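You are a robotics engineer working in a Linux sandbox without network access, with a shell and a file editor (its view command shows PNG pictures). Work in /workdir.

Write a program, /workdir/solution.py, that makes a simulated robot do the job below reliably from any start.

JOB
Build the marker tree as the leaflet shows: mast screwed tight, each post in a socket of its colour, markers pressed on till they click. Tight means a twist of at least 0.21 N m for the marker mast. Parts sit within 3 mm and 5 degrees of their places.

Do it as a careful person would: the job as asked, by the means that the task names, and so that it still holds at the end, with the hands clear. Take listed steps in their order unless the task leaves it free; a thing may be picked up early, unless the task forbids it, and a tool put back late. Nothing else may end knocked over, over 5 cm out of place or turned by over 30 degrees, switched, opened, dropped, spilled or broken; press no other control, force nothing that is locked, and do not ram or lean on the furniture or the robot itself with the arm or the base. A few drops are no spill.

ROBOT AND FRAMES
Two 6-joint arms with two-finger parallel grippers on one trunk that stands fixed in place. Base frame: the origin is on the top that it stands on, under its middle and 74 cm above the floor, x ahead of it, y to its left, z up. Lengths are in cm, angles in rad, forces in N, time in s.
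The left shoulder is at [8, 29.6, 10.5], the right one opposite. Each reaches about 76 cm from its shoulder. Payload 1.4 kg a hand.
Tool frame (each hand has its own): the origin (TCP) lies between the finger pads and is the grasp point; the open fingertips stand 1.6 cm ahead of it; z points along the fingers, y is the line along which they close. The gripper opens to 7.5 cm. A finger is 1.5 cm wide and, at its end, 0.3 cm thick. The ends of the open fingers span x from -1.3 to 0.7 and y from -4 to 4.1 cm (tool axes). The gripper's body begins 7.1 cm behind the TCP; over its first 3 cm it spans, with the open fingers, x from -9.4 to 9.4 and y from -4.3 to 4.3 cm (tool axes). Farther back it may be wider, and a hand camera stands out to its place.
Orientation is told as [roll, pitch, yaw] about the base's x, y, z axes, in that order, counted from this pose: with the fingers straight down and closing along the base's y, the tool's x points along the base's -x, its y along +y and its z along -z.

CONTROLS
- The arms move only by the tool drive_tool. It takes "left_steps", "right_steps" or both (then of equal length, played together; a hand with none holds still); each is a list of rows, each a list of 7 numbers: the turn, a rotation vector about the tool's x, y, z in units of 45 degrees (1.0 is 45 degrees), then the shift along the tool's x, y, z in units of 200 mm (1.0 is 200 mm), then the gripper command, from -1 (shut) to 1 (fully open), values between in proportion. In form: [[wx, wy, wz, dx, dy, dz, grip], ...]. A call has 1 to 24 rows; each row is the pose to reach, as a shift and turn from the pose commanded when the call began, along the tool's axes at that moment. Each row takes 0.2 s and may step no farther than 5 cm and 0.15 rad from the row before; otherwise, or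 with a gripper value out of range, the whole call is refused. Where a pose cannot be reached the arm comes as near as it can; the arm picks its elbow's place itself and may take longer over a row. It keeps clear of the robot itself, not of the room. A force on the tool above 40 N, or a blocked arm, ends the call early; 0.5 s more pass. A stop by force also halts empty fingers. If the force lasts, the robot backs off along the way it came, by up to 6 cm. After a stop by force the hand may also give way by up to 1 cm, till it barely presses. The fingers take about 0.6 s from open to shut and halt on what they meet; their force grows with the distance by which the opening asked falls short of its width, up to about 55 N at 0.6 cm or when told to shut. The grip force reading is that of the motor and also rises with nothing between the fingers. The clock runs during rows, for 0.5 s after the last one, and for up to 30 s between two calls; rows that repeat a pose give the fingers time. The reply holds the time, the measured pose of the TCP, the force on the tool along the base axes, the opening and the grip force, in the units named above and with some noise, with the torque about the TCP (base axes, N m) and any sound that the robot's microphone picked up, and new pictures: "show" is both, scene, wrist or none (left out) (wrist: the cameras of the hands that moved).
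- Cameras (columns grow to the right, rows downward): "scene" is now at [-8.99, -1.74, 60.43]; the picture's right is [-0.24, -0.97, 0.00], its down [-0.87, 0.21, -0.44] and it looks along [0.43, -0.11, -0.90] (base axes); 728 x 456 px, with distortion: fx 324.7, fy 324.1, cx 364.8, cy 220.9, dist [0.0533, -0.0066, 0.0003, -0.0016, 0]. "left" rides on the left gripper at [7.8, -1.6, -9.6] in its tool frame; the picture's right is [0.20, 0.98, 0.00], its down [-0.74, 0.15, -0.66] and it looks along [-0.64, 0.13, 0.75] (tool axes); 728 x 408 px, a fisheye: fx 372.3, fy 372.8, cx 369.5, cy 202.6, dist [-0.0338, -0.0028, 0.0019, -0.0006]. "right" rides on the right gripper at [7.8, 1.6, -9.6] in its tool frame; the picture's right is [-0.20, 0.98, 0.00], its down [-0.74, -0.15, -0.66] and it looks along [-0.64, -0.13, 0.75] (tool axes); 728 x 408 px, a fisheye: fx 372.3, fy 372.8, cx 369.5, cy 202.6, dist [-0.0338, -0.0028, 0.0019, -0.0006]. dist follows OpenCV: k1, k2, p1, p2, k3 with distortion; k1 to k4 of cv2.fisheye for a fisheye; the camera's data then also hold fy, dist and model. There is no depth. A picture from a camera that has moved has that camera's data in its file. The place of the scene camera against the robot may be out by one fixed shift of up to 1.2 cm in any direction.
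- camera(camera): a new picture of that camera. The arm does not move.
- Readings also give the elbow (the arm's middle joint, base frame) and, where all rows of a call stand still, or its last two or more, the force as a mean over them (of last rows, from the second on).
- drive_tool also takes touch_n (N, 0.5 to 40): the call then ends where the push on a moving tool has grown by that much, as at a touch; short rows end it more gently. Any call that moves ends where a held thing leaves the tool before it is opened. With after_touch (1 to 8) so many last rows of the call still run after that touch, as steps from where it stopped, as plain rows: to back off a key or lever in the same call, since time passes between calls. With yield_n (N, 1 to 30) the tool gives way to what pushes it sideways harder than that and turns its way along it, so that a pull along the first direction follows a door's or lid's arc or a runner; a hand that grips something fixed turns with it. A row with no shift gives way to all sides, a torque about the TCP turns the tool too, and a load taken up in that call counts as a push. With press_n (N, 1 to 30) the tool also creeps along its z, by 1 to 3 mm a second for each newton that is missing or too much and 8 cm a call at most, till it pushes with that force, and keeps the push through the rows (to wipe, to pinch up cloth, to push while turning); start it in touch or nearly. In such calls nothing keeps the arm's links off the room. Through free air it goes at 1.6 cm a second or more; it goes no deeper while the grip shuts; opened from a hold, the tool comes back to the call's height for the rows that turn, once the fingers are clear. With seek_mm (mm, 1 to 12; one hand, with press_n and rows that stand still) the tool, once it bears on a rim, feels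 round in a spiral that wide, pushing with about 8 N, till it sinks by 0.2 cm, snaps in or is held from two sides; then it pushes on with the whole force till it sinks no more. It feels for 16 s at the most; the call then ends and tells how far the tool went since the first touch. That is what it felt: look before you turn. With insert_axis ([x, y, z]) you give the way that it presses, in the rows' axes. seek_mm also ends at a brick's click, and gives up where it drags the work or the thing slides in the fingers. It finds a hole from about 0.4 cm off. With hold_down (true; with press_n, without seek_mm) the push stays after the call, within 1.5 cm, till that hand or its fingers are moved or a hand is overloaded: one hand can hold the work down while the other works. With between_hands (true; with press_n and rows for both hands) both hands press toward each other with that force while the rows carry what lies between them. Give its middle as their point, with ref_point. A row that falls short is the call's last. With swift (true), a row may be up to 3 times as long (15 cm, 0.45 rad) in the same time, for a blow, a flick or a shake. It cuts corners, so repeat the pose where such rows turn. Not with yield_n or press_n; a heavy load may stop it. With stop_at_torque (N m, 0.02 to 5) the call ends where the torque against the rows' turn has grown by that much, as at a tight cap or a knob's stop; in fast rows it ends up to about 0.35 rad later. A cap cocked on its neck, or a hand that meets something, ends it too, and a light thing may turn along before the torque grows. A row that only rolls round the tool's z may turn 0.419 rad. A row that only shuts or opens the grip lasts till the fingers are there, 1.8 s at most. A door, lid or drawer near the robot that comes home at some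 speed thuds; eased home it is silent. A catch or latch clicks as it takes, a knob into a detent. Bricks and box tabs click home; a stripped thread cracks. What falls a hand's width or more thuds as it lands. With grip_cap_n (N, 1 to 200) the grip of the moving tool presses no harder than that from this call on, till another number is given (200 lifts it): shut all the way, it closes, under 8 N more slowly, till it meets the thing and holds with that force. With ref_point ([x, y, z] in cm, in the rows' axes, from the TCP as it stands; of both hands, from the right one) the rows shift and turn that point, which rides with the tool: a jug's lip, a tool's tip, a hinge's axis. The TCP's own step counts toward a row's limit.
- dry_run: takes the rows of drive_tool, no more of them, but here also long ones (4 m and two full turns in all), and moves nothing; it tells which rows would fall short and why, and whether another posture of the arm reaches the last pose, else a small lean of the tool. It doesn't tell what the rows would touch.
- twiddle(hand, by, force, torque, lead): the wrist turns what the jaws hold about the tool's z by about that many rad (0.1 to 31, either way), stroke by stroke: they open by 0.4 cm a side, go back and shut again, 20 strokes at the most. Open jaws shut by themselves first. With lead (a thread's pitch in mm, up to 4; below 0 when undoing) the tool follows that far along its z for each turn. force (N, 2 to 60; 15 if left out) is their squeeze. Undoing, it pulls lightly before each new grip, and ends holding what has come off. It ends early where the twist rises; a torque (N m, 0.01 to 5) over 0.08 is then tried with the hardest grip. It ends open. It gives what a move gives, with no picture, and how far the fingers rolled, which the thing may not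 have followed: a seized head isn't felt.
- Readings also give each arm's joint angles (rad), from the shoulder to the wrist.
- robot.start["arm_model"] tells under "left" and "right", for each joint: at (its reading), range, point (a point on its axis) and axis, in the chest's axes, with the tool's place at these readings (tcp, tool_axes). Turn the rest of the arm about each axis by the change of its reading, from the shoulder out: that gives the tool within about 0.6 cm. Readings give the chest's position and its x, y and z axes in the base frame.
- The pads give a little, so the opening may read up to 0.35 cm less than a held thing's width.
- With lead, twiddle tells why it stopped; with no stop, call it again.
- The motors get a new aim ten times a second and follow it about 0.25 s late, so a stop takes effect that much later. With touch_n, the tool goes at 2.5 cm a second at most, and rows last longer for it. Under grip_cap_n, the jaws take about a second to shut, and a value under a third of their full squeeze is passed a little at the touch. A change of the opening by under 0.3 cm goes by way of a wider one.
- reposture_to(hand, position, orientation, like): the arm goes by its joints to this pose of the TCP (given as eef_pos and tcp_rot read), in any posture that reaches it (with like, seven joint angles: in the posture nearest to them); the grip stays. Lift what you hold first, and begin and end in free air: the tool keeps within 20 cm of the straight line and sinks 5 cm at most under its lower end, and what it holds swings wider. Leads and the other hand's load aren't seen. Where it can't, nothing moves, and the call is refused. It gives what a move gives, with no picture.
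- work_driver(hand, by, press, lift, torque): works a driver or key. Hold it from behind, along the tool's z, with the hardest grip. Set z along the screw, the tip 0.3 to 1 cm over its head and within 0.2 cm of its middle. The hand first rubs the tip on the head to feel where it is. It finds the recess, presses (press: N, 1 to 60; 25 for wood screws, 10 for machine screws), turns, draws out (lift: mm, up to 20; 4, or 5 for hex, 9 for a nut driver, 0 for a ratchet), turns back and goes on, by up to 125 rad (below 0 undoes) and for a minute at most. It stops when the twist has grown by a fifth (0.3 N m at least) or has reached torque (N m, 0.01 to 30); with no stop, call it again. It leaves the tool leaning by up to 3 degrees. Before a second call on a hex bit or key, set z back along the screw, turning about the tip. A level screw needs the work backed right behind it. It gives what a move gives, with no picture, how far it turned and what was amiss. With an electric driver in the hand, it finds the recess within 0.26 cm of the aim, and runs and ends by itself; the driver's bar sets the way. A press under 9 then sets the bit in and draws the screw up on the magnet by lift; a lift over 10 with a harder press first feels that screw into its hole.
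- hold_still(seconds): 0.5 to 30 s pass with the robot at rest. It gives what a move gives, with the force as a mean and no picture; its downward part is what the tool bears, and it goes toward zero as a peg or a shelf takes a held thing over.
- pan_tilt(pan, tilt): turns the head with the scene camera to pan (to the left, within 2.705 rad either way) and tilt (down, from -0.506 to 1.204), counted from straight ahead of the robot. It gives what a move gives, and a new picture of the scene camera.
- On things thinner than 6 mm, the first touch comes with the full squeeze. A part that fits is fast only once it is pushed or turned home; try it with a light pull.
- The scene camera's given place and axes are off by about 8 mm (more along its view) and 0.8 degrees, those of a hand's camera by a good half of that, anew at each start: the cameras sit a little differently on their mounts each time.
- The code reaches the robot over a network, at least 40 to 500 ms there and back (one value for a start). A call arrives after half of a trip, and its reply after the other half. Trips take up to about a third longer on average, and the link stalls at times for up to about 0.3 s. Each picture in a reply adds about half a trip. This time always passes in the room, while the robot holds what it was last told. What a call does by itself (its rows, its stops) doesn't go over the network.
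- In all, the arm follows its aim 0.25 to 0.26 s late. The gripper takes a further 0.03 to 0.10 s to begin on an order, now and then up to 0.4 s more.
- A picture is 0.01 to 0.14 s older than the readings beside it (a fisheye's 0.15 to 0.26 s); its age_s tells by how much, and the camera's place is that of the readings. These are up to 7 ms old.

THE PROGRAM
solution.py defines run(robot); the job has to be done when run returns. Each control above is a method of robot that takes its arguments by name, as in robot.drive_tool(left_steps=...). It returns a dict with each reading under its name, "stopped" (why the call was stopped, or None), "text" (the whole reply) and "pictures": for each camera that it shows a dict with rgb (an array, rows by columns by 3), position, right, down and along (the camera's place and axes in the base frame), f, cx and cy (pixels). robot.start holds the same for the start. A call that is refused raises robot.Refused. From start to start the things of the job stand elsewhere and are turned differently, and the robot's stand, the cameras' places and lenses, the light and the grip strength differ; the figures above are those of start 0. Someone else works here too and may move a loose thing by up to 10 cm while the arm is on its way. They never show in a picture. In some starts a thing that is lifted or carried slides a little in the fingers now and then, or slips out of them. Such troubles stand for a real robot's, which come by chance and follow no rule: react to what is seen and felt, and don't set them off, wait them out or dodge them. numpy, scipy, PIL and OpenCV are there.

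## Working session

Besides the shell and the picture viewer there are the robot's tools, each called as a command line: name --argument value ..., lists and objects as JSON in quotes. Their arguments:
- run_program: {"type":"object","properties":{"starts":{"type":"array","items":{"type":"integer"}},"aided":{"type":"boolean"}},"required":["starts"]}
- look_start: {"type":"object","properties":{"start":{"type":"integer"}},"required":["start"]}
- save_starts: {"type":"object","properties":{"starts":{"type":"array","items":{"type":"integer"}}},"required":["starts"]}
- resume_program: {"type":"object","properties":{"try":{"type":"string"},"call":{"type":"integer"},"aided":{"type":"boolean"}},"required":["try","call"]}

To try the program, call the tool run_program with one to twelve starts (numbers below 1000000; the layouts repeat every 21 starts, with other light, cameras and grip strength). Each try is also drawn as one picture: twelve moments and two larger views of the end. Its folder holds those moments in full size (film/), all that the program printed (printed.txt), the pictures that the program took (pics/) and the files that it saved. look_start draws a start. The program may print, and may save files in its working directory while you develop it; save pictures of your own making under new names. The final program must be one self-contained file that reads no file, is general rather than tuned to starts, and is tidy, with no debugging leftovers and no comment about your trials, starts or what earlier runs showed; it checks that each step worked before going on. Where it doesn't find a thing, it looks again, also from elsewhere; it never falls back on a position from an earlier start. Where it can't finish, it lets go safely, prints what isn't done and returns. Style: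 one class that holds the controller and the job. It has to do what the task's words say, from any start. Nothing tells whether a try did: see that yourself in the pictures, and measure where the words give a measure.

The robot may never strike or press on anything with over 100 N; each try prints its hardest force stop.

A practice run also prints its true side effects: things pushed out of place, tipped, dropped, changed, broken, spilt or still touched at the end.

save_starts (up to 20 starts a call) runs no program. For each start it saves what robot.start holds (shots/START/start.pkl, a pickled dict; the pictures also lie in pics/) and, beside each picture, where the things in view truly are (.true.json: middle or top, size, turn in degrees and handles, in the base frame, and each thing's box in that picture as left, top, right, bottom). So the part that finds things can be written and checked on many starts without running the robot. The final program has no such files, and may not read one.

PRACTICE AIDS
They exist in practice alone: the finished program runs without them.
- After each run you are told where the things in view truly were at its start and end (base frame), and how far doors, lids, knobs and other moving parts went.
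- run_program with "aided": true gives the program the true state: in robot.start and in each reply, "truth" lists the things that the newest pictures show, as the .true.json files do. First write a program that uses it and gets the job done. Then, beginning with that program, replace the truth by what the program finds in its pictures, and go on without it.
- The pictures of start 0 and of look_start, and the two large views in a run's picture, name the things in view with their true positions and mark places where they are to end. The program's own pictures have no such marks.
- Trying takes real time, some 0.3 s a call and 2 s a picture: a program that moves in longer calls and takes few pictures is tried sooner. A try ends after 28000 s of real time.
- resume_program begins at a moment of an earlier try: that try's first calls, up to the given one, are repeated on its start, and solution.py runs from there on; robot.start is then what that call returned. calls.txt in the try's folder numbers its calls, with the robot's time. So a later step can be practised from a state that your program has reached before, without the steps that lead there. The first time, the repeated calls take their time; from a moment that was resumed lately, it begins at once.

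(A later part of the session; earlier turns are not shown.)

```bash
cd /workdir/dev; cat src/10_geometry.py src/20_models.py
```

```text
"""Builds the marker tree with two arms, their hand cameras and the scene camera.

Lengths are in cm, angles in rad, forces in N, and poses are 4x4 matrices. One Kalman filter holds
the errors of both arms, the mounts of the cameras and the poses of all parts, and is fed by fitting
the parts' outlines to the pictures. Grasps and paths are planned against that estimate.
"""
from contextlib import suppress
from types import SimpleNamespace as Record

import cv2
import numpy as np
from scipy.linalg import block_diag
from scipy.spatial.distance import cdist
from scipy.spatial.transform import Rotation

AHEAD, LEFT, UP = np.eye(3)
DOWN = np.diag([-1.0, 1.0, -1.0, 1.0])


# ---------------------------------------------------------------- poses

def frame(position=(0, 0, 0), turn=(0, 0, 0)):
    """Pose (or poses) from a position and a rotation vector."""
    position, turn = np.broadcast_arrays(np.asarray(position, float), np.asarray(turn, float))
    pose = np.zeros(position.shape[:-1] + (4, 4))
    rotation = Rotation.from_rotvec(turn.reshape(-1, 3).copy()).as_matrix()
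    pose[..., :3, :3] = rotation.reshape(pose.shape[:-2] + (3, 3))
    pose[..., :3, 3] = position
    pose[..., 3, 3] = 1
    return pose


def spin(angle, axis=UP):
    return frame(turn=np.multiply.outer(angle, axis))


def lift(height):
    return frame(np.multiply.outer(height, UP))


def twist(pose):
    """Position and rotation vector of a pose (or poses), side by side."""
    turn = Rotation.from_matrix(pose[..., :3, :3].reshape(-1, 3, 3)).as_rotvec()
    return np.concatenate([pose[..., :3, 3], turn.reshape(pose.shape[:-2] + (3,))], -1)


def inverse(pose):
    return np.linalg.inv(pose)


def apply(pose, points):
    return points @ np.swapaxes(pose[..., :3, :3], -1, -2) + pose[..., None, :3, 3]


def adjoint(pose):
    """Carries a small motion from the axes of a pose into those of its parent."""
    rotation = pose[:3, :3]
    return np.block([[rotation, np.cross(pose[:3, 3], rotation.T).T], [np.zeros((3, 3)), rotation]])


def norm(vectors):
    return np.linalg.norm(vectors, axis=-1)


def unit(vectors):
    return vectors / (norm(vectors)[..., None] + 1e-12)


def swing(source, target):
    """The shortest rotation that takes one direction to another."""
    axis = np.cross(source, target)
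    angle = np.arctan2(norm(axis), np.sum(source * target, -1))
    return frame(turn=unit(axis + [1e-9, 0, 0]) * angle[..., None])


def tilt(pose):
    return np.arccos(np.clip(pose[2, 2], -1, 1))


def ease(count):
    """Shares of a way that start and end gently."""
    return (1 - np.cos(np.pi * np.arange(1, count + 1) / count)) / 2


# ---------------------------------------------------------------- arms

JOINT_LOW = np.array([-2.583, -1.536, 0.035, -1.536, 0.035, -2.059])
JOINT_HIGH = np.array([3.019, 2.059, 3.054, 1.536, 3.107, 2.059])
STIFFNESS = np.array([8000, 8000, 8000, 1000, 1000, 1000])  # N cm per rad
BACKLASH = np.array([0.0017, 0, 0, 0, 0.001, 0.0004])
SAG = np.array([0.007, -0.001, 0.015, 0.0105])
WRIST_TO_TCP = np.array([4.4, 0, 16.63])


def links(side, q):
    """Poses of the six links and of the tool; side is 1 for the right arm and -1 for the left."""
    origins = [(6, -30 * side, 10.5), (2, 0, 0), (0, 0, 26.4), (-6, 0, 24.5), (0, 0, 7.4), (0, 0, 0)]
    angles = q - [0, 0, 0, 0, np.pi / 2, 0]
    poses = [np.eye(4)]
    for joint, (origin, axis) in enumerate(zip(origins, joint_axes(side))):
        poses.append(poses[-1] @ frame(origin, angles[..., joint, None] * axis))
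    return poses[1:] + [poses[-1] @ frame(WRIST_TO_TCP)]


def joint_axes(side):
    return np.array([(0, 0, side), (0, 1, 0), (0, 1, 0), (0, 1, 0), (side, 0, 0), (0, 0, side)], float)


def joint_twists(side, q):
    """How each joint moves space: columns of velocity at the origin and rate of turn."""
    poses = np.array(links(side, q)[:6])
    axes = np.einsum("jab,jb->ja", poses[:, :3, :3], joint_axes(side))
    return np.hstack([np.cross(poses[:, :3, 3], axes), axes]).T


def solve_arm(side, tool):
    """Joint angles for a tool pose (or poses); NaN where it is too far."""
    wrist = tool[..., :3, 3] - tool[..., :3, :3] @ WRIST_TO_TCP - [6, -30 * side, 10.5]
    heading = np.arctan2(wrist[..., 1], wrist[..., 0])
    rest = spin(-heading) @ tool
    pitch = np.arctan2(rest[..., 0, 2], rest[..., 2, 2]) % (2 * np.pi)
    bend = -np.arcsin(np.clip(rest[..., 1, 2], -1, 1))
    roll = np.arctan2(rest[..., 1, 0], rest[..., 1, 1])
    out = np.hypot(wrist[..., 0], wrist[..., 1]) - 2 - 7.4 * np.sin(pitch)
    high = wrist[..., 2] - 7.4 * np.cos(pitch)
    upper, lower = 26.4, np.hypot(6, 24.5)
    cosine = (out ** 2 + high ** 2 - upper ** 2 - lower ** 2) / (2 * upper * lower)
    elbow = np.arccos(np.where(abs(cosine) < 1, cosine, np.nan))
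    q2 = np.arctan2(out, high) - np.arctan2(lower * np.sin(elbow), upper + lower * cosine)
    q3 = elbow + np.arctan2(6, 24.5)
    return np.stack([side * heading, q2, q3, pitch - q2 - q3, np.pi / 2 + side * bend, side * roll], -1)


def error_terms(q):
    """Maps six joint offsets, four sags and six passing errors to the errors of the joints."""
    pitch = np.cumsum(q[..., 1:4], -1) - [0, 0.24, 0]
    load = np.concatenate([np.sin(pitch), np.cos(q[..., 4:5])], -1)
    same = np.broadcast_to(np.eye(6), q.shape[:-1] + (6, 6))
    return np.concatenate([same, np.eye(6)[:, 1:5] * load[..., None, :], same], -1)


def joint_room(q):
    """Angle left to the nearest joint limit, stretched elbow or wrist over the shoulder."""
    pitch = np.cumsum(q[..., 1:4], -1)
    out = 2 + np.sin(pitch) @ [26.4, 24.5, 7.4] - 6 * np.cos(pitch[..., 1])
    room = np.minimum(q - JOINT_LOW, JOINT_HIGH - q).min(-1)
    room = np.minimum.reduce([room, (q[..., 2] - 0.45) / 2, (out - 7) / 20, 1.3 - abs(q[..., 4] - np.pi / 2)])
    return np.nan_to_num(room, nan=-1.0)


# ---------------------------------------------------------------- solids

def cylinder(material, radius, low, high, x=0.0, y=0.0):
    return Record(kind="cylinder", material=material, radius=radius, half=(high - low) / 2,
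                  centre=np.array([x, y, (low + high) / 2]))


def ball(material, radius, centre):
    return Record(kind="ball", material=material, radius=radius, centre=np.array(centre, float))


def prism(material, bottom, top, pose=np.eye(4)):
    """Convex solid between two level rectangles, each given as x0, x1, y0, y1, z."""
    corners = np.array([[(x0, y0, z), (x1, y0, z), (x1, y1, z), (x0, y1, z)] for x0, x1, y0, y1, z in (bottom, top)])
    low, high = apply(pose, corners)
    sides = unit(np.cross(np.roll(low, -1, 0) - low, high - low))
    normals = np.vstack([sides, -pose[:3, 2], pose[:3, 2]])
    return Record(kind="prism", material=material, low=low, high=high, normals=normals,
                  offsets=np.sum(normals * np.vstack([low, low[0], high[0]]), 1))


def box(material, x0, x1, y0, y1, low, high, pose=np.eye(4)):
    return prism(material, (x0, x1, y0, y1, low), (x0, x1, y0, y1, high), pose)


def chain(start, end, count):
    """A row of beads, each given as x, y, z, radius."""
    return np.linspace(start, end, count)


def beads_of(solid):
    """Spheres that roughly make up a solid."""
    if solid.kind == "ball":
        return np.r_[solid.centre, solid.radius][None]
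    if solid.kind == "cylinder":
        reach = max(solid.half - solid.radius, 0) * UP
        count = 1 + int(np.ceil(2 * reach[2] / max(solid.radius, 0.6)))
        return chain(np.r_[solid.centre - reach, solid.radius], np.r_[solid.centre + reach, solid.radius], count)
    corners = np.stack([solid.low, solid.high])
    start, end = corners[:, [0, 3]].mean((0, 1)), corners[:, [1, 2]].mean((0, 1))
    radius = norm(solid.high[3] - solid.low[0]) / 2
    return chain(np.r_[start, radius], np.r_[end, radius], 2 + int(norm(end - start) / 1.5))


def shape(*solids):
    beads = np.vstack([beads_of(solid) for solid in solids])
    centre = (beads[:, :3].min(0) + beads[:, :3].max(0)) / 2
    return Record(solids=solids, beads=beads, centre=centre,
                  radius=np.max(norm(beads[:, :3] - centre) + 1.42 * beads[:, 3]))


def underside(form, poses):
    """Height of a shape's lowest point at a pose (or poses)."""
    lows = []
    for solid in form.solids:
        if solid.kind == "prism":
            lows.append(apply(poses, np.vstack([solid.low, solid.high]))[..., 2].min(-1))
            continue
        steep = np.minimum(abs(poses[..., 2, 2]), 1)
        down = solid.radius if solid.kind == "ball" else solid.half * steep + solid.radius * np.sqrt(1 - steep ** 2)
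        lows.append(poses[..., 2, :3] @ solid.centre + poses[..., 2, 3] - down)
    return np.min(lows, 0)


def distance(solid, points):
    """Distance of points from a solid, negative inside; a little short near a prism's edges."""
    if solid.kind == "prism":
        return (points @ solid.normals.T - solid.offsets).max(-1)
    points = points - solid.centre
    if solid.kind == "ball":
        return norm(points) - solid.radius
    out, high = norm(points[..., :2]) - solid.radius, abs(points[..., 2]) - solid.half
    return np.hypot(np.maximum(out, 0), np.maximum(high, 0)) + np.minimum(np.maximum(out, high), 0)


def first_hit(solid, eye, rays):
    """How far each unit ray from eye goes before it meets a solid."""
    with np.errstate(all="ignore"):
        if solid.kind == "prism":
            slope = rays @ solid.normals.T
            cross = (solid.offsets - solid.normals @ eye) / slope
            near, far = np.where(slope < 0, cross, -np.inf).max(-1), np.where(slope >= 0, cross, np.inf).min(-1)
        else:
            eye, axes = eye - solid.centre, 3 if solid.kind == "ball" else 2
            a, b = np.sum(rays[..., :axes] ** 2, -1), rays[..., :axes] @ eye[:axes]
            root = np.sqrt(b * b - a * (eye[:axes] @ eye[:axes] - solid.radius ** 2))
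            near, far = (-b - root) / a, (root - b) / a
            if solid.kind == "cylinder":
                middle, span = -eye[2] / rays[..., 2], solid.half / abs(rays[..., 2])
                near, far = np.maximum(near, middle - span), np.minimum(far, middle + span)
        return np.where((near > 0) & (near < far), near, np.inf)


def outline(solid, eye, step):
    """Middles and vectors of short pieces of the edges that a solid may show to eye."""
    def split(length):
        count = int(np.clip(length / step, 8, 40))
        return (np.arange(count)[:, None] + 0.5) / count, count

    def segment(start, end):
        share, count = split(norm(end - start))
        return np.stack([start + share * (end - start), np.tile((end - start) / count, (count, 1))])

    def circle(centre, u, v):
        share, count = split(2 * np.pi * max(norm(u), 3 * step))
        cos, sin = np.cos(2 * np.pi * share), np.sin(2 * np.pi * share)
        return np.stack([centre + cos * u + sin * v, (cos * v - sin * u) * 2 * np.pi / count])

    if solid.kind == "prism":
        low, high = solid.low, solid.high
        ends = zip(np.vstack([low, high, low]), np.vstack([np.roll(low, 1, 0), np.roll(high, 1, 0), high]))
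        return np.hstack([segment(start, end) for start, end in ends])
    sight, radius = eye - solid.centre, solid.radius
    across = unit(np.cross(sight + [1e-6, 0, 0], UP))
    if solid.kind == "ball":
        ratio = min(radius / norm(sight), 1)
        rim = radius * np.sqrt(1 - ratio ** 2)
        return circle(solid.centre + sight * ratio ** 2, rim * across, rim * np.cross(unit(sight), across))
    toward, half = np.cross(UP, across), solid.half * UP
    pieces = [circle(solid.centre + half, radius * across, radius * toward)]
    if solid.half > 0.02:
        ratio = radius / max(norm(sight[:2]), radius)
        pieces.append(circle(solid.centre - half, radius * across, radius * toward))
        for side in (-1, 1):
            middle = solid.centre + radius * (ratio * toward + side * np.sqrt(1 - ratio ** 2) * across)
            pieces.append(segment(middle - half, middle + half))
    return np.hstack(pieces)


# ---------------------------------------------------------------- the things of the job

POST_LENGTH = {"red": 5.5, "yellow": 7.5, "blue": 9.7}
COLOURS = ["red", "blue", "yellow"] * 2  # round the spider and along the rack
ARM_ANGLES = np.arange(6) * np.pi / 3 + [0, 0.0375, -0.0322, 0.0525, -0.0375, 0.0307]
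SOCKETS = np.c_[np.cos(ARM_ANGLES), np.sin(ARM_ANGLES)] * np.c_[[8.376, 5.993, 7.812, 6.626, 8.012, 5.781]]
CUPS = np.c_[(np.arange(6) - 2.5) * 4.9, np.zeros(6)]
MAST_LENGTH, PIN_LENGTH = 10.7, 0.72


def spider_shape():
    solids = [cylinder("black", 2.1, 0, 1.12), box("gap", -0.69, 0.69, -0.69, 0.69, 1.12, 1.125)]
    for colour, angle, socket in zip(COLOURS, ARM_ANGLES, SOCKETS):
        solids += [box("black", 1.9, norm(socket) - 0.5, -0.58, 0.58, 0, 0.8, spin(angle)),
                   cylinder("black", 0.93, 0, 0.35, *socket), cylinder(colour, 0.93, 0.35, 1.81, *socket),
                   cylinder("hole", 0.4, 1.81, 1.815, *socket)]
    return shape(*solids)


def pin_solids(length):
    shoulder = length - PIN_LENGTH
    return cylinder("steel", 0.48, shoulder - 0.21, shoulder), cylinder("steel", 0.185, shoulder, length - 0.1)


def post_shape(colour):
    length = POST_LENGTH[colour]
    return shape(cylinder("steel", 0.38, 0.03, 1.42), cylinder(colour, 0.625, 1.42, 3.48), cylinder(colour, 0.5, 3.48, 3.66),
                 cylinder("black", 0.318, 3.66, length - PIN_LENGTH - 0.21), *pin_solids(length))


SHAPES = {
    "base": shape(box("steel", -3.46, 3.46, -3.46, 3.46, 0, 0.78), cylinder("steel", 1.6, 0.78, 2.3),
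                  box("steel", -0.65, 0.65, -0.65, 0.65, 2.3, 3.1), cylinder("steel", 0.38, 3.1, 5.13),
                  *[cylinder("black", 0.31, 0.78, 0.8, x, y) for x in (-2.6, 2.6) for y in (-2.6, 2.6)]),
    "rack": shape(box("wood", -13.83, 13.94, -7.67, 1.67, 0, 0.585),
                  *[cylinder("wood", 0.99, 0.585, 2.04, x) for x, _ in CUPS],
                  *[cylinder("plug", 0.15, 0.585, 1.2, x, -6) for x, _ in CUPS]),
    "block": shape(box("wood", -5, 5, -2, 2, 0, 0.585)),
    "leaflet": shape(prism("white", (-21, 21, -9.65, 9.65, 0), (-21, 21, 3.6, 3.9, 26.5))),
    "spider": spider_shape(),
    "collar": shape(cylinder("white", 1.495, 0, 0.87), cylinder("bore", 0.43, 0.87, 0.875),
                    cylinder("bore", 0.43, -0.005, 0)),
    "mast": shape(cylinder("green", 1.02, 0, 0.47), cylinder("green", 1.375, 0.47, 1.64),
                  cylinder("green", 0.755, 1.64, 2.39), cylinder("black", 0.356, 2.39, 9.8), *pin_solids(MAST_LENGTH)),
    **{colour + " post": post_shape(colour) for colour in POST_LENGTH},
    "small marker": shape(ball("grey", 0.954, (0, 0, 1.075)), cylinder("foot", 0.567, 0, 0.4)),
    "large marker": shape(ball("grey", 1.397, (0, 0, 1.556)), cylinder("foot", 0.6, 0, 0.4)),
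}


def ring(radius, height, count=12):
    return spin(np.arange(count) * 2 * np.pi / count)[:, :3, 0] * radius + height * UP


def grid(xs, ys, zs):
    return np.stack(np.meshgrid(xs, ys, zs, indexing="ij"), -1).reshape(-1, 3).astype(float)


def border(x0, x1, y0, y1):
    return np.vstack([grid(np.linspace(x0, x1, 6), (y0, y1), 0), grid((x0, x1), np.linspace(y0, y1, 5)[1:-1], 0)])


def coloured(places, heights):
    return {colour: np.array([(*place, z) for place, own in zip(places, COLOURS) if own == colour for z in heights])
            for colour in POST_LENGTH}


PROBES = {  # points of each thing by the hue that a picture shows there; a search starts from the first hue
    "base": {"pale": grid((-3, -1.5, 0, 1.5, 3), (-3, -1.5, 0, 1.5, 3), 0.78), "table": border(-4.6, 4.6, -4.6, 4.6)},
    "rack": {**coloured(CUPS, (3.0, 3.8)), "wood": grid(np.linspace(-13, 13, 9), (-7, -5, -3), 0.585)},
    "block": {"wood": grid((-4.4, -2, 0, 2, 4.4), (-1.4, 0, 1.4), 0.585), "table": border(-6, 6, -3, 3)},
    "leaflet": {"pale": np.array([(x, 0.506 * z - 9.65, z) for x in np.linspace(-20, 20, 11) for z in (0.7, 2, 6, 14)]),
                "table": np.vstack([grid(np.linspace(-22, 22, 12), (-11, -13), 0), grid((-22.5, 22.5), (-10, -9), 0)])},
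    "spider": {**coloured(SOCKETS, (1.0, 1.6)), "black": np.c_[np.vstack([SOCKETS * 0.4, SOCKETS * 0.6]), np.full(12, 0.6)]},
    "collar": {"pale": ring(1.05, 0.8), "ground": ring(2.3, 0.4)},
    "mast": {"green": ring(0.9, 1.1), "black": grid(0, 0, np.linspace(4, 9, 6))},
    **{colour + " post": {colour: grid(0, 0, (1.9, 2.3, 2.7, 3.1)), "not table": grid(0, 0, np.linspace(0.4, length - 0.8, 9))}
       for colour, length in POST_LENGTH.items()},
    "small marker": {"pale": np.vstack([ring(0.45, 1.3, 6), ring(0, 1.1, 1)]), "ground": ring(1.75, 1.075)},
    "large marker": {"pale": np.vstack([ring(0.95, 1.8, 8), ring(0, 1.6, 1)]), "ground": ring(2.4, 1.556)},
}
LYING = {"mast": frame((0, 0, 1.5), (0, np.radians(96), 0)),
         **{colour + " post": frame((0, 0, 0.63), (0, np.radians(90.5), 0)) for colour in POST_LENGTH}}
MARKER_RESTS = np.array([np.eye(4)] + [spin(heading) @ spin(slant, LEFT) for slant in np.radians(np.arange(68, 180, 12))
                                       for heading in np.arange(0, 2 * np.pi, 0.22 / np.sin(slant))])

# How each part is held and mounted: its width between the pads, the opening with which the fingers come,
# the height on its axis at which it is held, the lowest height that a fingertip may reach, how far it
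# slides onto its seat, and the push that seats it.
HANDLING = {
    "spider": Record(width=1.16, opening=2.7, height=0.5, lowest=0.15, travel=2.75, push=6),
    "collar": Record(width=2.99, opening=4.5, height=0.55, lowest=0.17, travel=1.6, push=4),
    "mast": Record(width=0.71, opening=3.2, height=6.2, lowest=2.7, travel=0.25, push=3),
    "hub": Record(width=2.75, opening=4.5, height=1.1, lowest=0.25),
    **{colour + " post": Record(width=1.23, opening=2.8, height=3.15, lowest=1.85, travel=1.33, push=12)
       for colour in POST_LENGTH},
    "small marker": Record(width=1.91, opening=3.4, height=1.075, lowest=0.25, travel=PIN_LENGTH, push=8),
    "large marker": Record(width=2.79, opening=4.3, height=1.556, lowest=0.25, travel=PIN_LENGTH, push=8),
}
SPIDER_LEVEL, COLLAR_LEVEL, THREAD_START, MAST_LEVEL, SOCKET_DEPTH = 2.42, 3.55, 4.95, 4.42, 0.48
THREAD_TURNS = 26  # rad from the thread's start until the mast is snug
TIGHT, TIGHTENING = 0.21, 0.42  # N m: what the job asks, and the reading that leaves room for the joints' friction
HOVER = 4.5
TRIES, INSERT_TRIES = 12, 3
LEANS = np.radians([-25, -12, 0, 12, 22, 30, 37, 44])
YAWS = np.radians(np.arange(0, 360, 15))

# ---------------------------------------------------------------- the robot's own shape

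FINGER_TIP = 1.55
FINGER_SECTIONS = np.array([  # z, from x, to x, inner y, outer y beyond half the opening
    (1.46, -0.53, 0.64, 0.0, 0.28), (-1.21, -2.89, 0.64, 0.07, 0.757), (-5.5, -6.15, 0.67, 0.34, 2.52)])
COLUMN = shape(cylinder("robot", 5.2, 0, 1.6), cylinder("robot", 3.8, 0, 9),
               prism("robot", (-2.5, 2.5, -2.5, 2.5, 6), (-18, -13, -2.5, 2.5, 54)))
FOOT = shape(box("robot", -3.6, 3.6, -10.2, 10.2, 0, 0.6), cylinder("robot", 4.2, 0, 6))
SHUNNED = [*COLUMN.solids, ball("robot", 8, (-11, 0, 59)),
           *(box("robot", 2.4, 9.6, y - 10.2, y + 10.2, 0, 6.7) for y in (-30, 30))]


def finger_shape(width):
    solids = []
    for side in (-1, 1):
        cuts = [(x0, x1, *sorted(side * (width / 2 + np.array(ys))), z) for z, x0, x1, *ys in FINGER_SECTIONS]
        solids += [prism("black", cuts[1], cuts[0]), prism("black", cuts[2], cuts[1])]
    reach = max(width / 2 + 2.7, 4.3)
    return shape(*solids, box("robot", -9.4, 0.7, -reach, reach, -9, -5.6))


def finger_beads(width):
    rows = [chain((-0.53, width / 2 + 0.14, FINGER_TIP - 0.02, 0.02), (0.64, width / 2 + 0.14, FINGER_TIP - 0.02, 0.02), 2)]
    for z in (1.25, 0.65, 0, -0.7, -1.5, -2.5, -3.6, -4.9):
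        x0, x1, inner, outer = (np.interp(-z, -FINGER_SECTIONS[:, 0], c) for c in FINGER_SECTIONS[:, 1:].T)
        y, radius = (width + inner + outer) / 2, (outer - inner) / 2 + 0.06
        rows.append(chain((x0 + radius, y, z, radius), (x1 - radius, y, z, radius), 3 if z > 0.3 else 5))
    return np.vstack(rows + [row * [1, -1, 1, 1] for row in rows])


def hand_beads(side, width):
    """The gripper's body and camera, in the tool's axes."""
    reach = max(width / 2 + 2.7, 4.3) - 1.5
    rail = [chain((x, -reach, -7.4, 1.8), (x, reach, -7.4, 1.8), 5) for x in (-0.9, -3.4, -5.9, -8.3)]
    return np.vstack(rail + [chain((-4.4, 0, -10, 3.4), (-4.4, 0, -16.6, 3.6), 4),
                             chain((0, 0, -10.5, 1.5), (5.5, 1.1 * side, -11, 1.5), 4),
                             [(8.6, 1.8 * side, -10.5, 2.4)]])


LINK_BEADS = {  # by link, in its own axes
    0: np.array([(1, 0, -1, 6.2)]),
    1: np.vstack([chain((0, 0, 5, 4.3), (0, 0, 22, 4.3), 5), [(0, 0, 26.4, 5.2)]]),
    2: np.vstack([chain((-4, 0, 3, 5), (-6, 0, 20, 3.8), 6), [(-6, 0, 24.5, 4.3), (-6, 0, -1.5, 4.5)]]),
    3: np.array([(0, 0, 4, 3.8), (-4.2, 0, 7.4, 3.4), (-6.8, 0, 7.2, 3.4), (-4.5, 0, 3, 3.2)]),
}

# ---------------------------------------------------------------- pictures

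MATERIALS = {  # colours once the table is balanced to its own; None for what has no sure colour
    "table": (88, 113, 132), "red": (135, 42, 38), "yellow": (165, 140, 38), "blue": (46, 68, 130),
    "green": (48, 95, 54), "black": (48, 48, 48), "wood": (163, 140, 100), "steel": (132, 132, 132),
    "grey": (132, 132, 132), "white": (180, 180, 178), "hole": (15, 15, 15), "bore": (50, 70, 90),
    "gap": None, "plug": None, "robot": None, "foot": None}
MATERIAL_INDEX = {name: index for index, name in enumerate(MATERIALS)}


def contrast(first, second):
    """Colour direction of an edge between two materials, with little weight on their shading."""
    if MATERIALS[first] is None or MATERIALS[second] is None:
        return np.zeros(3)
    change = np.subtract(MATERIALS[second], MATERIALS[first], dtype=float)
    hue = change - change.mean()
    if norm(hue) > 25:
        pale = {first, second} & {"steel", "grey", "white"} and "bore" not in (first, second)
        change = hue + change.mean() * (0 if pale else 0.35)
    return unit(change) * (norm(change) > 25)


CONTRAST = np.array([[contrast(first, second) for second in MATERIALS] for first in MATERIALS])


def project(lens, points):
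    """Pixels of points in the camera's axes."""
    k = lens.dist
    if lens.fisheye:
        out = norm(points[..., :2]) + 1e-12
        angle = np.arctan2(out, points[..., 2])
        flat = points[..., :2] * (angle * np.polyval([k[3], k[2], k[1], k[0], 1], angle ** 2) / out)[..., None]
    else:
        x, y = np.moveaxis(points[..., :2] / np.maximum(points[..., 2:], 0.3 * norm(points)[..., None]), -1, 0)
        r2 = x * x + y * y
        gain = np.polyval([k[4], k[1], k[0], 1], r2)
        flat = np.stack([x * gain + 2 * k[2] * x * y + k[3] * (r2 + 2 * x * x),
                         y * gain + 2 * k[3] * x * y + k[2] * (r2 + 2 * y * y)], -1)
    return flat * lens.focal + lens.centre


def unproject(lens, pixels):
    """Unit rays of pixels in the camera's axes."""
    flat = ((np.asarray(pixels, float) - lens.centre) / lens.focal).reshape(-1, 1, 2)
    undistort = cv2.fisheye.undistortPoints if lens.fisheye else cv2.undistortPoints
    flat = undistort(flat, np.eye(3), lens.dist).reshape(-1, 2)
    return unit(np.c_[flat, np.ones(len(flat))])


def in_picture(lens, points, border=6):
    pixels = project(lens, points)
    inside = np.all((pixels > border) & (pixels < lens.size - 1 - border), -1)
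    return inside & (unit(points)[..., 2] > 0.5)


def pixel_values(image, pixels):
    """Values at the nearest pixels."""
    height, width = image.shape[:2]
    column, row = np.moveaxis(np.clip(pixels + 0.5, 0, [width - 1, height - 1]).astype(int), -1, 0)
    return image.reshape(height * width, *image.shape[2:])[row * width + column]


def balanced(rgb):
    """The picture with its colours scaled so that the table has its usual one."""
    pixels = rgb.reshape(-1, 3)[::7].astype(np.float32)
    red, green, blue = pixels.T
    table = pixels[(blue > 1.22 * red) & (green > 1.08 * red) & (blue > 1.05 * green) & (blue > 50)]
    gain = MATERIALS["table"] / np.median(table, 0) if len(table) > 500 else np.ones(3)
    return rgb * gain.astype(np.float32)


def hues(image):
    """Masks of the hues by which things are looked for."""
    red, green, blue = cv2.split(cv2.GaussianBlur(image, (0, 0), 0.6))
    total = red + green + blue + 15
    warm, leafy = (red - blue) / total, (green - (red + blue) / 2) / total
    bluish = (abs(warm + 0.125) < 0.055) & (abs(leafy - 0.005) < 0.025) & (total > 150)
    sums = cv2.blur(np.dstack([total * bluish, bluish]).astype(np.float32), (41, 41))
    light = total * (sums[..., 1] + 0.01) / (sums[..., 0] + 0.01 * sum(MATERIALS["table"]))
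    masks = {"red": (leafy < -0.06) & (warm > 0.15), "yellow": (leafy > 0.06) & (warm > 0.15),
             "blue": (leafy < -0.02) & (warm < -0.1), "green": (leafy > 0.11) & (warm < 0.1),
             "wood": (abs(warm - 0.17) < 0.09) & (abs(leafy - 0.03) < 0.03),
             "pale": (abs(warm) < 0.065) & (abs(leafy) < 0.03) & (light > 0.82),
             "black": (light < 0.75) & (abs(leafy) < 0.06), "table": bluish & (light > 0.6)}
    return {**masks, "not table": ~masks["table"], "ground": masks["table"] | masks["wood"]}


def nearest_edges(image, pixels, normals, contrasts, reach):
    """Offset along each normal to the best edge of the expected contrast, and its strength from 0 to 1."""
    offsets = np.arange(-reach - 1.5, reach + 1.51, 0.5)
    line = pixels[:, None] + offsets[:, None] * normals[:, None]
    along = normals[:, None, ::-1] * [-0.7, 0.7]
    colours = sum(cv2.remap(image, (line + side * along).astype(np.float32), None, cv2.INTER_CUBIC,
                            borderMode=cv2.BORDER_REPLICATE) for side in (-1, 0, 1)) / 3
    profile = np.einsum("noc,nc->no", colours, contrasts)
    rise = profile[:, 4:] - profile[:, :-4]
    before, here, after, offsets = rise[:, :-2], rise[:, 1:-1], rise[:, 2:], offsets[3:-3]
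    score = np.where((here >= before) & (here > after), here, 0) * np.exp(-(offsets / (reach + 0.7)) ** 2)
    best = np.arange(len(score)), score.argmax(1)
    bend = np.minimum(before[best] - 2 * here[best] + after[best], -1e-6)
    found = (score[best] > 0) & (here[best] > 7)
    offset = offsets[best[1]] + 0.25 * (before[best] - after[best]) / bend
    return np.where(found, offset, 0), np.where(found, np.minimum(here[best] / 25, 1), 0)
```

```bash
cd /workdir/dev; cat src/30_core.py
```

```text
class TreeBuilder:
    """The controller and the job."""

    def __init__(self, robot):
        self.robot = robot
        self.random = np.random.default_rng(0)
        self.cov = np.zeros((0, 0))
        self.bodies = []
        self.sounds = ""
        self.barred, self.decoys = [], []
        self.floor = 0.0
        self.wall = None
        self.cells = grid(np.arange(-40, 100, 2), np.arange(-90, 91, 2), 0)
        self.on_table = np.zeros(len(self.cells), bool)
        self.unseen = np.ones(len(self.cells))
        self.stand = self.add_body("column", COLUMN, spread=[0.6, 0.6, 0.6, 0, 0, 0])
        self.head = self.add_body("head", parent=self.stand)
        self.cameras = {"scene": self.add_body("scene", parent=self.head, spread=[0.6, 0.6, 1.0] + [0.015] * 3)}
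        self.hands = [self.add_hand("left", -1), self.add_hand("right", 1)]
        self.base, self.rack, self.leaflet, self.block, self.spider, self.collar, self.mast, self.large = (
            self.add_part(kind) for kind in
            ("base", "rack", "leaflet", "block", "spider", "collar", "mast", "large marker"))
        self.posts = [self.add_part(colour + " post") for colour in COLOURS]
        self.small = [self.add_part("small marker") for _ in COLOURS]
        self.markers = [self.large, *self.small]
        self.parts = [self.spider, self.collar, self.mast, *self.posts, *self.small, self.large]
        self.aim = self.hands[0], self.hands[0].q
        self.read(robot.start)

    # ------------------------------------------------------------ the estimate

    def add_body(self, name, form=None, parent=None, pose=np.eye(4), spread=np.zeros(6)):
        """A frame in the filter, with a pose in its parent and an error in its own axes."""
        first = len(self.cov)
        self.cov = block_diag(self.cov, np.diag(np.square(spread)))
        body = Record(number=len(self.bodies), name=name, shape=form, parent=parent, pose=pose, errors=None,
                      slot=slice(first, len(self.cov)), known=True)
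        self.bodies.append(body)
        return body

    def add_part(self, kind):
        part = self.add_body(kind, SHAPES[kind])
        part.known, part.fallen, part.foot = False, False, np.zeros(len(MARKER_RESTS))
        return part

    def add_hand(self, name, side):
        start, home = self.robot.start, frame((6, -30 * side, 0))
        foot = self.add_body("foot", FOOT, pose=home, spread=[1, 1, 0.4, 0.015, 0.015, 0])
        spread = np.r_[0.02, 0.015, 0.015, 0.045, 0.04, 0.04, [0.005] * 4, self.passing_error()]
        hand = self.add_body(name, parent=foot, spread=spread)
        hand.side, hand.home, hand.held, hand.opening = side, home, None, 7.5
        hand.trim, hand.synced = np.zeros(6), False
        hand.errors, hand.slack = np.r_[np.zeros(6), SAG, np.zeros(6)], np.zeros(6)
        hand.q = hand.command = solve_arm(side, self.read_tool(start, name))
        hand.fingers = self.add_body("fingers", parent=hand)
        mount = inverse(self.read_tool(start, name)) @ self.given_pose(start["pictures"][name])
        hand.camera = self.cameras[name] = self.add_body(name, None, hand, mount, [0.45] * 3 + [0.008] * 3)
        return hand

    @staticmethod
    def passing_error():
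        """Joint errors that change from one posture to the next."""
        return np.array([0.0012, 0.0007, 0.0007, 0.0012, 0.0012, 0.0012])

    @staticmethod
    def read_tool(reply, name):
        turn = Rotation.from_euler("xyz", reply[name + "_tcp_rot"]).as_rotvec()
        return frame(reply[name + "_eef_pos"], turn) @ DOWN

    @staticmethod
    def given_pose(picture):
        axes = np.array([picture["right"], picture["down"], picture["along"]]).T
        return frame(picture["position"], Rotation.from_matrix(axes).as_rotvec())

    def true_joints(self, hand, q):
        return q + error_terms(q) @ hand.errors + hand.slack

    def foot_shift(self, hand):
        return hand.parent.pose @ inverse(hand.home)

    def tool_at(self, hand, q):
        """Where the tool truly is at these joint readings."""
        return self.foot_shift(hand) @ links(hand.side, self.true_joints(hand, q))[-1]

    def joints_for(self, hand, tool):
        """The joint readings at which the tool truly has this pose."""
        q = solve_arm(hand.side, inverse(self.foot_shift(hand)) @ tool)
        return 2 * q - self.true_joints(hand, q - hand.errors[:6]) - hand.errors[:6]

    def world(self, body):
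        return np.eye(4) if body is None else self.world(body.parent) @ body.pose

    def middle(self, body):
        return apply(self.world(body), body.shape.centre)[0]

    def motion(self, body):
        """How the body moves, as a twist about the origin, with each number in the filter."""
        if body is None:
            return np.zeros((6, len(self.cov)))
        motion = self.motion(body.parent)
        if body.errors is None:
            motion[:, body.slot] = adjoint(self.world(body))
        else:
            twists = joint_twists(body.side, self.true_joints(body, body.q))
            motion[:, body.slot] = adjoint(self.foot_shift(body)) @ twists @ error_terms(body.q)
        return motion

    def relative(self, reference, body):
        """The body's pose in the reference, and how it moves in its own axes with the filter's numbers."""
        pose = self.world(body)
        motion = adjoint(inverse(pose)) @ (self.motion(body) - self.motion(reference))
        return inverse(self.world(reference)) @ pose, motion

    def update_hand(self, hand):
        hand.pose = inverse(hand.home) @ links(hand.side, self.true_joints(hand, hand.q))[-1]

    def nudge(self, step):
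        """Moves the whole estimate by a step in the filter's numbers."""
        rigid = [body for body in self.bodies if body.errors is None]
        steps = np.array([step[body.slot] for body in rigid])
        for body, change in zip(rigid, frame(steps[:, :3], steps[:, 3:])):
            body.pose = body.pose @ change
        for hand in self.hands:
            hand.errors = hand.errors + step[hand.slot]
            self.update_hand(hand)

    def snapshot(self):
        return self.cov.copy(), [(b.parent, b.pose, b.errors, b.known) for b in self.bodies]

    def restore(self, snapshot):
        self.cov = snapshot[0].copy()
        for body, state in zip(self.bodies, snapshot[1]):
            body.parent, body.pose, body.errors, body.known = state

    def loosen(self, body, spread, axes=None):
        """Adds doubt to a body's pose, given in the axes of a world pose or else in its own."""
        carry = np.eye(6) if axes is None else adjoint(inverse(self.world(body)) @ axes)
        self.cov[body.slot, body.slot] += carry @ np.diag(np.square(spread)) @ carry.T

    def put(self, body, parent, pose, spread, axes=None):
        """Replaces all that was known of a body's pose."""
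        body.parent, body.pose, body.known = parent, pose, True
        self.cov[body.slot] = self.cov[:, body.slot] = 0
        self.loosen(body, spread, axes)

    def attach(self, body, parent):
        """Lets a body ride on another parent from now on."""
        body.pose, motion = self.relative(parent, body)
        body.parent = parent
        self.cov[body.slot] = motion @ self.cov
        self.cov[:, body.slot] = self.cov @ motion.T

    def impose(self, body, reference, spread, pose=None, axes=None):
        """Tells the filter that a body has this pose in a reference, or else the one it seems to have.
        The spread is in the axes of a world pose or else in its own; an infinite one leaves that axis open."""
        now, motion = self.relative(reference, body)
        told = np.isfinite(spread)
        carry = (np.eye(6) if axes is None else adjoint(inverse(axes) @ self.world(body)))[told]
        motion, miss = carry @ motion, carry @ twist(inverse(now) @ (now if pose is None else pose))
        gain = self.cov @ motion.T @ inverse(motion @ self.cov @ motion.T + np.diag(np.square(spread)[told]))
        self.nudge(gain @ miss)
        self.cov -= gain @ motion @ self.cov
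        self.cov = (self.cov + self.cov.T) / 2

    # ------------------------------------------------------------ talking to the robot

    def call(self, control, **arguments):
        reply = getattr(self.robot, control)(**arguments)
        if "left_eef_pos" in reply:
            self.read(reply)
        return reply

    def read(self, reply):
        self.sounds += reply.get("text", "").lower()
        for hand in self.hands:
            q = solve_arm(hand.side, self.read_tool(reply, hand.name))
            hand.slack = np.clip(hand.slack - (q - hand.q), -BACKLASH, BACKLASH)
            travel = abs(q - hand.q).max()
            kept = np.exp(-travel / 0.5) * (0.85 if travel > 0.002 else 1)
            passing = slice(hand.slot.stop - 6, hand.slot.stop)
            self.cov[passing] *= kept
            self.cov[:, passing] *= kept
            self.cov[passing, passing] += (1 - kept ** 2) * np.diag(self.passing_error() ** 2)
            hand.errors = hand.errors * np.r_[np.ones(10), np.full(6, kept)]
            hand.q, hand.width = q, reply[hand.name + "_gripper_width"]
            hand.force = np.array(reply[hand.name + "_force"])
            hand.torque = np.array(reply[hand.name + "_torque"])
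            hand.fingers.shape = finger_shape(max(hand.width, 0))
            self.update_hand(hand)

    def view_of(self, name, picture):
        if name == "scene":
            self.head.pose = self.given_pose(picture)
        image = balanced(picture["rgb"])
        even = image * np.clip(110 / cv2.GaussianBlur(image.mean(2) + 1, (0, 0), 10), 0.8, 2.5)[..., None]
        smooth = cv2.GaussianBlur(even, (0, 0), 1.5)
        slopes = np.dstack([cv2.Sobel(smooth, cv2.CV_32F, 1, 0), cv2.Sobel(smooth, cv2.CV_32F, 0, 1)]) / 8
        camera = self.cameras[name]
        camera.lens = Record(focal=np.array([picture["f"], picture["fy"]]), size=np.array(image.shape[1::-1]),
                             centre=np.array([picture["cx"], picture["cy"]]), dist=np.array(picture["dist"], float),
                             fisheye=picture["model"] == "fisheye")
        return Record(camera=camera, lens=camera.lens, image=image, even=even, slopes=slopes, hues=hues(image), scores={})

    def picture(self, name):
        return self.view_of(name, self.call("camera", camera=name)["pictures"][name])

    # ------------------------------------------------------------ fitting outlines

    def arm_beads(self, hand, q, width, true=True):
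        """World beads (x, y, z, radius) of the links, the hand and the fingers at joint readings:
        where they truly are, or else where the robot's controller takes them to be."""
        poses = self.foot_shift(hand) @ links(hand.side, self.true_joints(hand, q)) if true else links(hand.side, q)
        groups = [(poses[link], beads) for link, beads in LINK_BEADS.items()]
        groups += [(poses[-1], hand_beads(hand.side, width)), (poses[-1], finger_beads(width))]
        return [self.moved_beads(pose, beads) for pose, beads in groups]

    @staticmethod
    def moved_beads(pose, beads):
        centres = apply(pose, beads[:, :3])
        return np.concatenate([centres, np.broadcast_to(beads[:, 3:], centres.shape[:-1] + (1,))], -1)

    def cast(self, camera, rays):
        """Depth, material and body number of what rays in the camera's axes should meet; else the table."""
        pose = self.world(camera)
        eye, rays = pose[:3, 3], rays @ pose[:3, :3].T
        depth, material, owner = np.full(len(rays), np.inf), np.zeros(len(rays), int), np.full(len(rays), -1)
        for hand in self.hands:
            groups = self.arm_beads(hand, hand.q, hand.width)[:3 if hand.camera is camera else 5]
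            beads = np.vstack(groups)
            along = rays @ (beads[:, :3] - eye).T
            hit = (along > 0) & (norm(beads[:, :3] - eye) ** 2 - along ** 2 < beads[:, 3] ** 2)
            depth = np.minimum(depth, np.where(hit, along - beads[:, 3], np.inf).min(1))
        material[np.isfinite(depth)] = MATERIAL_INDEX["robot"]
        for body in self.bodies:
            if body.shape is None or not body.known:
                continue
            back = inverse(self.world(body))
            start = apply(back, eye)[0]
            sight, turned = body.shape.centre - start, rays @ back[:3, :3].T
            near = np.flatnonzero(sight @ sight - (turned @ sight) ** 2 < body.shape.radius ** 2)
            for solid in body.shape.solids if len(near) else ():
                reach = first_hit(solid, start, turned[near])
                closer = reach < depth[near]
                hit = near[closer]
                depth[hit], material[hit], owner[hit] = reach[closer], MATERIAL_INDEX[solid.material], body.number
        return depth, material, owner

    def edges(self, view, body):
        """The pieces of a body's outline that the picture should show clearly, or None if too few."""
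        pose, motion = self.relative(view.camera, body)
        lens, centre = view.lens, apply(pose, body.shape.centre)[0]
        if centre[2] < -body.shape.radius:
            return None
        eye, step = inverse(pose)[:3, 3], 4 * norm(centre) / lens.focal[0]
        local, pieces = np.hstack([outline(solid, eye, step) for solid in body.shape.solids])
        points, pieces = apply(pose, local), pieces @ pose[:3, :3].T
        across = np.cross(unit(points), unit(pieces))
        keep = in_picture(lens, points) & (norm(across) > 0.2)
        if keep.sum() < 10:
            return None
        local, points, pieces, across = local[keep], points[keep], pieces[keep], unit(across[keep])
        aside = np.array([-1.5, -0.15, 0.15, 1.5])[:, None, None] * across / lens.focal[0]
        depth, material, owner = (a.reshape(4, -1) for a in self.cast(view.camera, unit(unit(points) + aside).reshape(-1, 3)))
        contrasts = CONTRAST[material[0], material[3]]
        keep = ((material[0] == material[1]) & (material[2] == material[3]) & contrasts.any(1)
                & (depth[1:3].min(0) > norm(points) - 0.4) & (owner[1:3] == body.number).any(0))
        if keep.sum() < 10:
            return None
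        local, points, pieces, across = local[keep], points[keep], pieces[keep], across[keep]
        pixels = project(lens, points)
        flow = np.stack([project(lens, points + 1e-3 * axis) - pixels for axis in pose[:3, :3].T], -1) / 1e-3
        along = project(lens, points + pieces) - pixels
        normals = unit(along[:, ::-1] * [-1, 1])
        normals *= np.sign(np.sum((project(lens, points + 0.01 * across) - pixels) * normals, 1))[:, None]
        mine = owner[:, keep] == body.number
        return Record(pixels=pixels, normals=normals, contrasts=contrasts[keep], motion=motion, range=norm(centre),
                      share=np.minimum(norm(along) / 4, 1), outward=mine[1].astype(float) - mine[2],
                      flow=np.concatenate([flow, np.cross(local[:, None], flow)], -1))

    def rough_fit(self, view, edges, modes):
        """Tries many poses within the doubt; gives the best one as weights of the modes."""
        some = self.random.permutation(len(edges.pixels))[:100]
        flow = edges.flow[some] @ edges.motion @ modes
        across = np.einsum("na,nak->nk", edges.normals[some], flow)
        variances, axes = np.linalg.eigh(across.T @ across / len(some))
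        wide = variances > 0.6 ** 2
        if not wide.any():
            return np.zeros(modes.shape[1])
        count = int(min(3 * np.prod(1 + 1.5 * np.sqrt(variances[wide])), 40000))
        trials = unit(self.random.normal(size=(count, wide.sum())))
        trials = 3.5 * trials * self.random.random((count, 1)) ** (1 / wide.sum()) @ axes[:, wide].T
        expected = (edges.normals[some, :, None] * edges.contrasts[some, None]).reshape(-1, 6).astype(np.float32)

        def merit(weights):
            pixels = edges.pixels[some] + (weights @ flow.reshape(-1, flow.shape[-1]).T).reshape(len(weights), -1, 2)
            rise = np.einsum("tnc,nc->tn", pixel_values(view.slopes, pixels), expected)
            return np.clip(rise, -4, 8).mean(1) - 0.04 * norm(weights) ** 2

        for jitter in (2.0, 1.0, 0.0):
            merits = np.concatenate([merit(part) for part in np.array_split(trials, 1 + len(trials) // 3000)])
            best = trials[np.argsort(-merits)[:10]]
            noise = self.random.normal(size=(20, *best.shape[:1], wide.sum())) * np.minimum(jitter / np.sqrt(variances[wide]), 0.5)
            trials = np.vstack([best, *(best + noise @ axes[:, wide].T)])
        return best[0]

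    def fit(self, view, body, least=0.55):
        """Fits a body to the picture. Gives the share of its outline that was found, or None if it is
        out of view. The estimate changes only if that share is high enough."""
        edges = self.edges(view, body)
        if edges is None:
            return None
        before = self.snapshot()
        variances, axes = np.linalg.eigh(edges.motion @ self.cov @ edges.motion.T)
        real = variances > 1e-10
        modes = self.cov @ edges.motion.T @ axes[:, real] / np.sqrt(variances[real])
        count = modes.shape[1]
        weights = np.r_[self.rough_fit(view, edges, modes), np.zeros(7)]
        self.nudge(modes @ weights[:count])
        for reach in (4, 2):
            edges = self.edges(view, body)
            if edges is None:
                self.restore(before)
                return None
            offsets, strength = nearest_edges(view.even, edges.pixels, edges.normals, edges.contrasts, reach)
            slope = np.einsum("na,nak->nk", edges.normals, edges.flow)
            model_error = np.r_[np.full(3, 0.01 + 0.0005 * edges.range), np.full(3, 0.002)]
            rows = np.c_[slope @ edges.motion @ modes, slope * model_error, 0.3 * edges.outward]
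            start = weights[:count].copy()
            target = offsets + rows[:, :count] @ start
            for scale in reach * np.array([0.8, 0.5, 0.35, 0.3, 0.3]):
                trust = edges.share * strength / (1 + ((target - rows @ weights) / scale) ** 2) ** 2 / 0.8 ** 2
                information = rows.T @ (rows * trust[:, None]) + np.eye(count + 7)
                weights = np.linalg.solve(information, rows.T @ (trust * target))
            self.nudge(modes @ (weights[:count] - start))
        score = np.average((abs(target - rows @ weights) < 1) & (strength > 0), weights=edges.share)
        view.scores[body.number] = score
        if score < least or norm(weights[:count]) > 5.5:
            self.restore(before)
            return min(score, least - 0.01)
        self.cov -= modes @ (np.eye(count) - inverse(information)[:count, :count]) @ modes.T
        self.cov = (self.cov + self.cov.T) / 2
        return score
```

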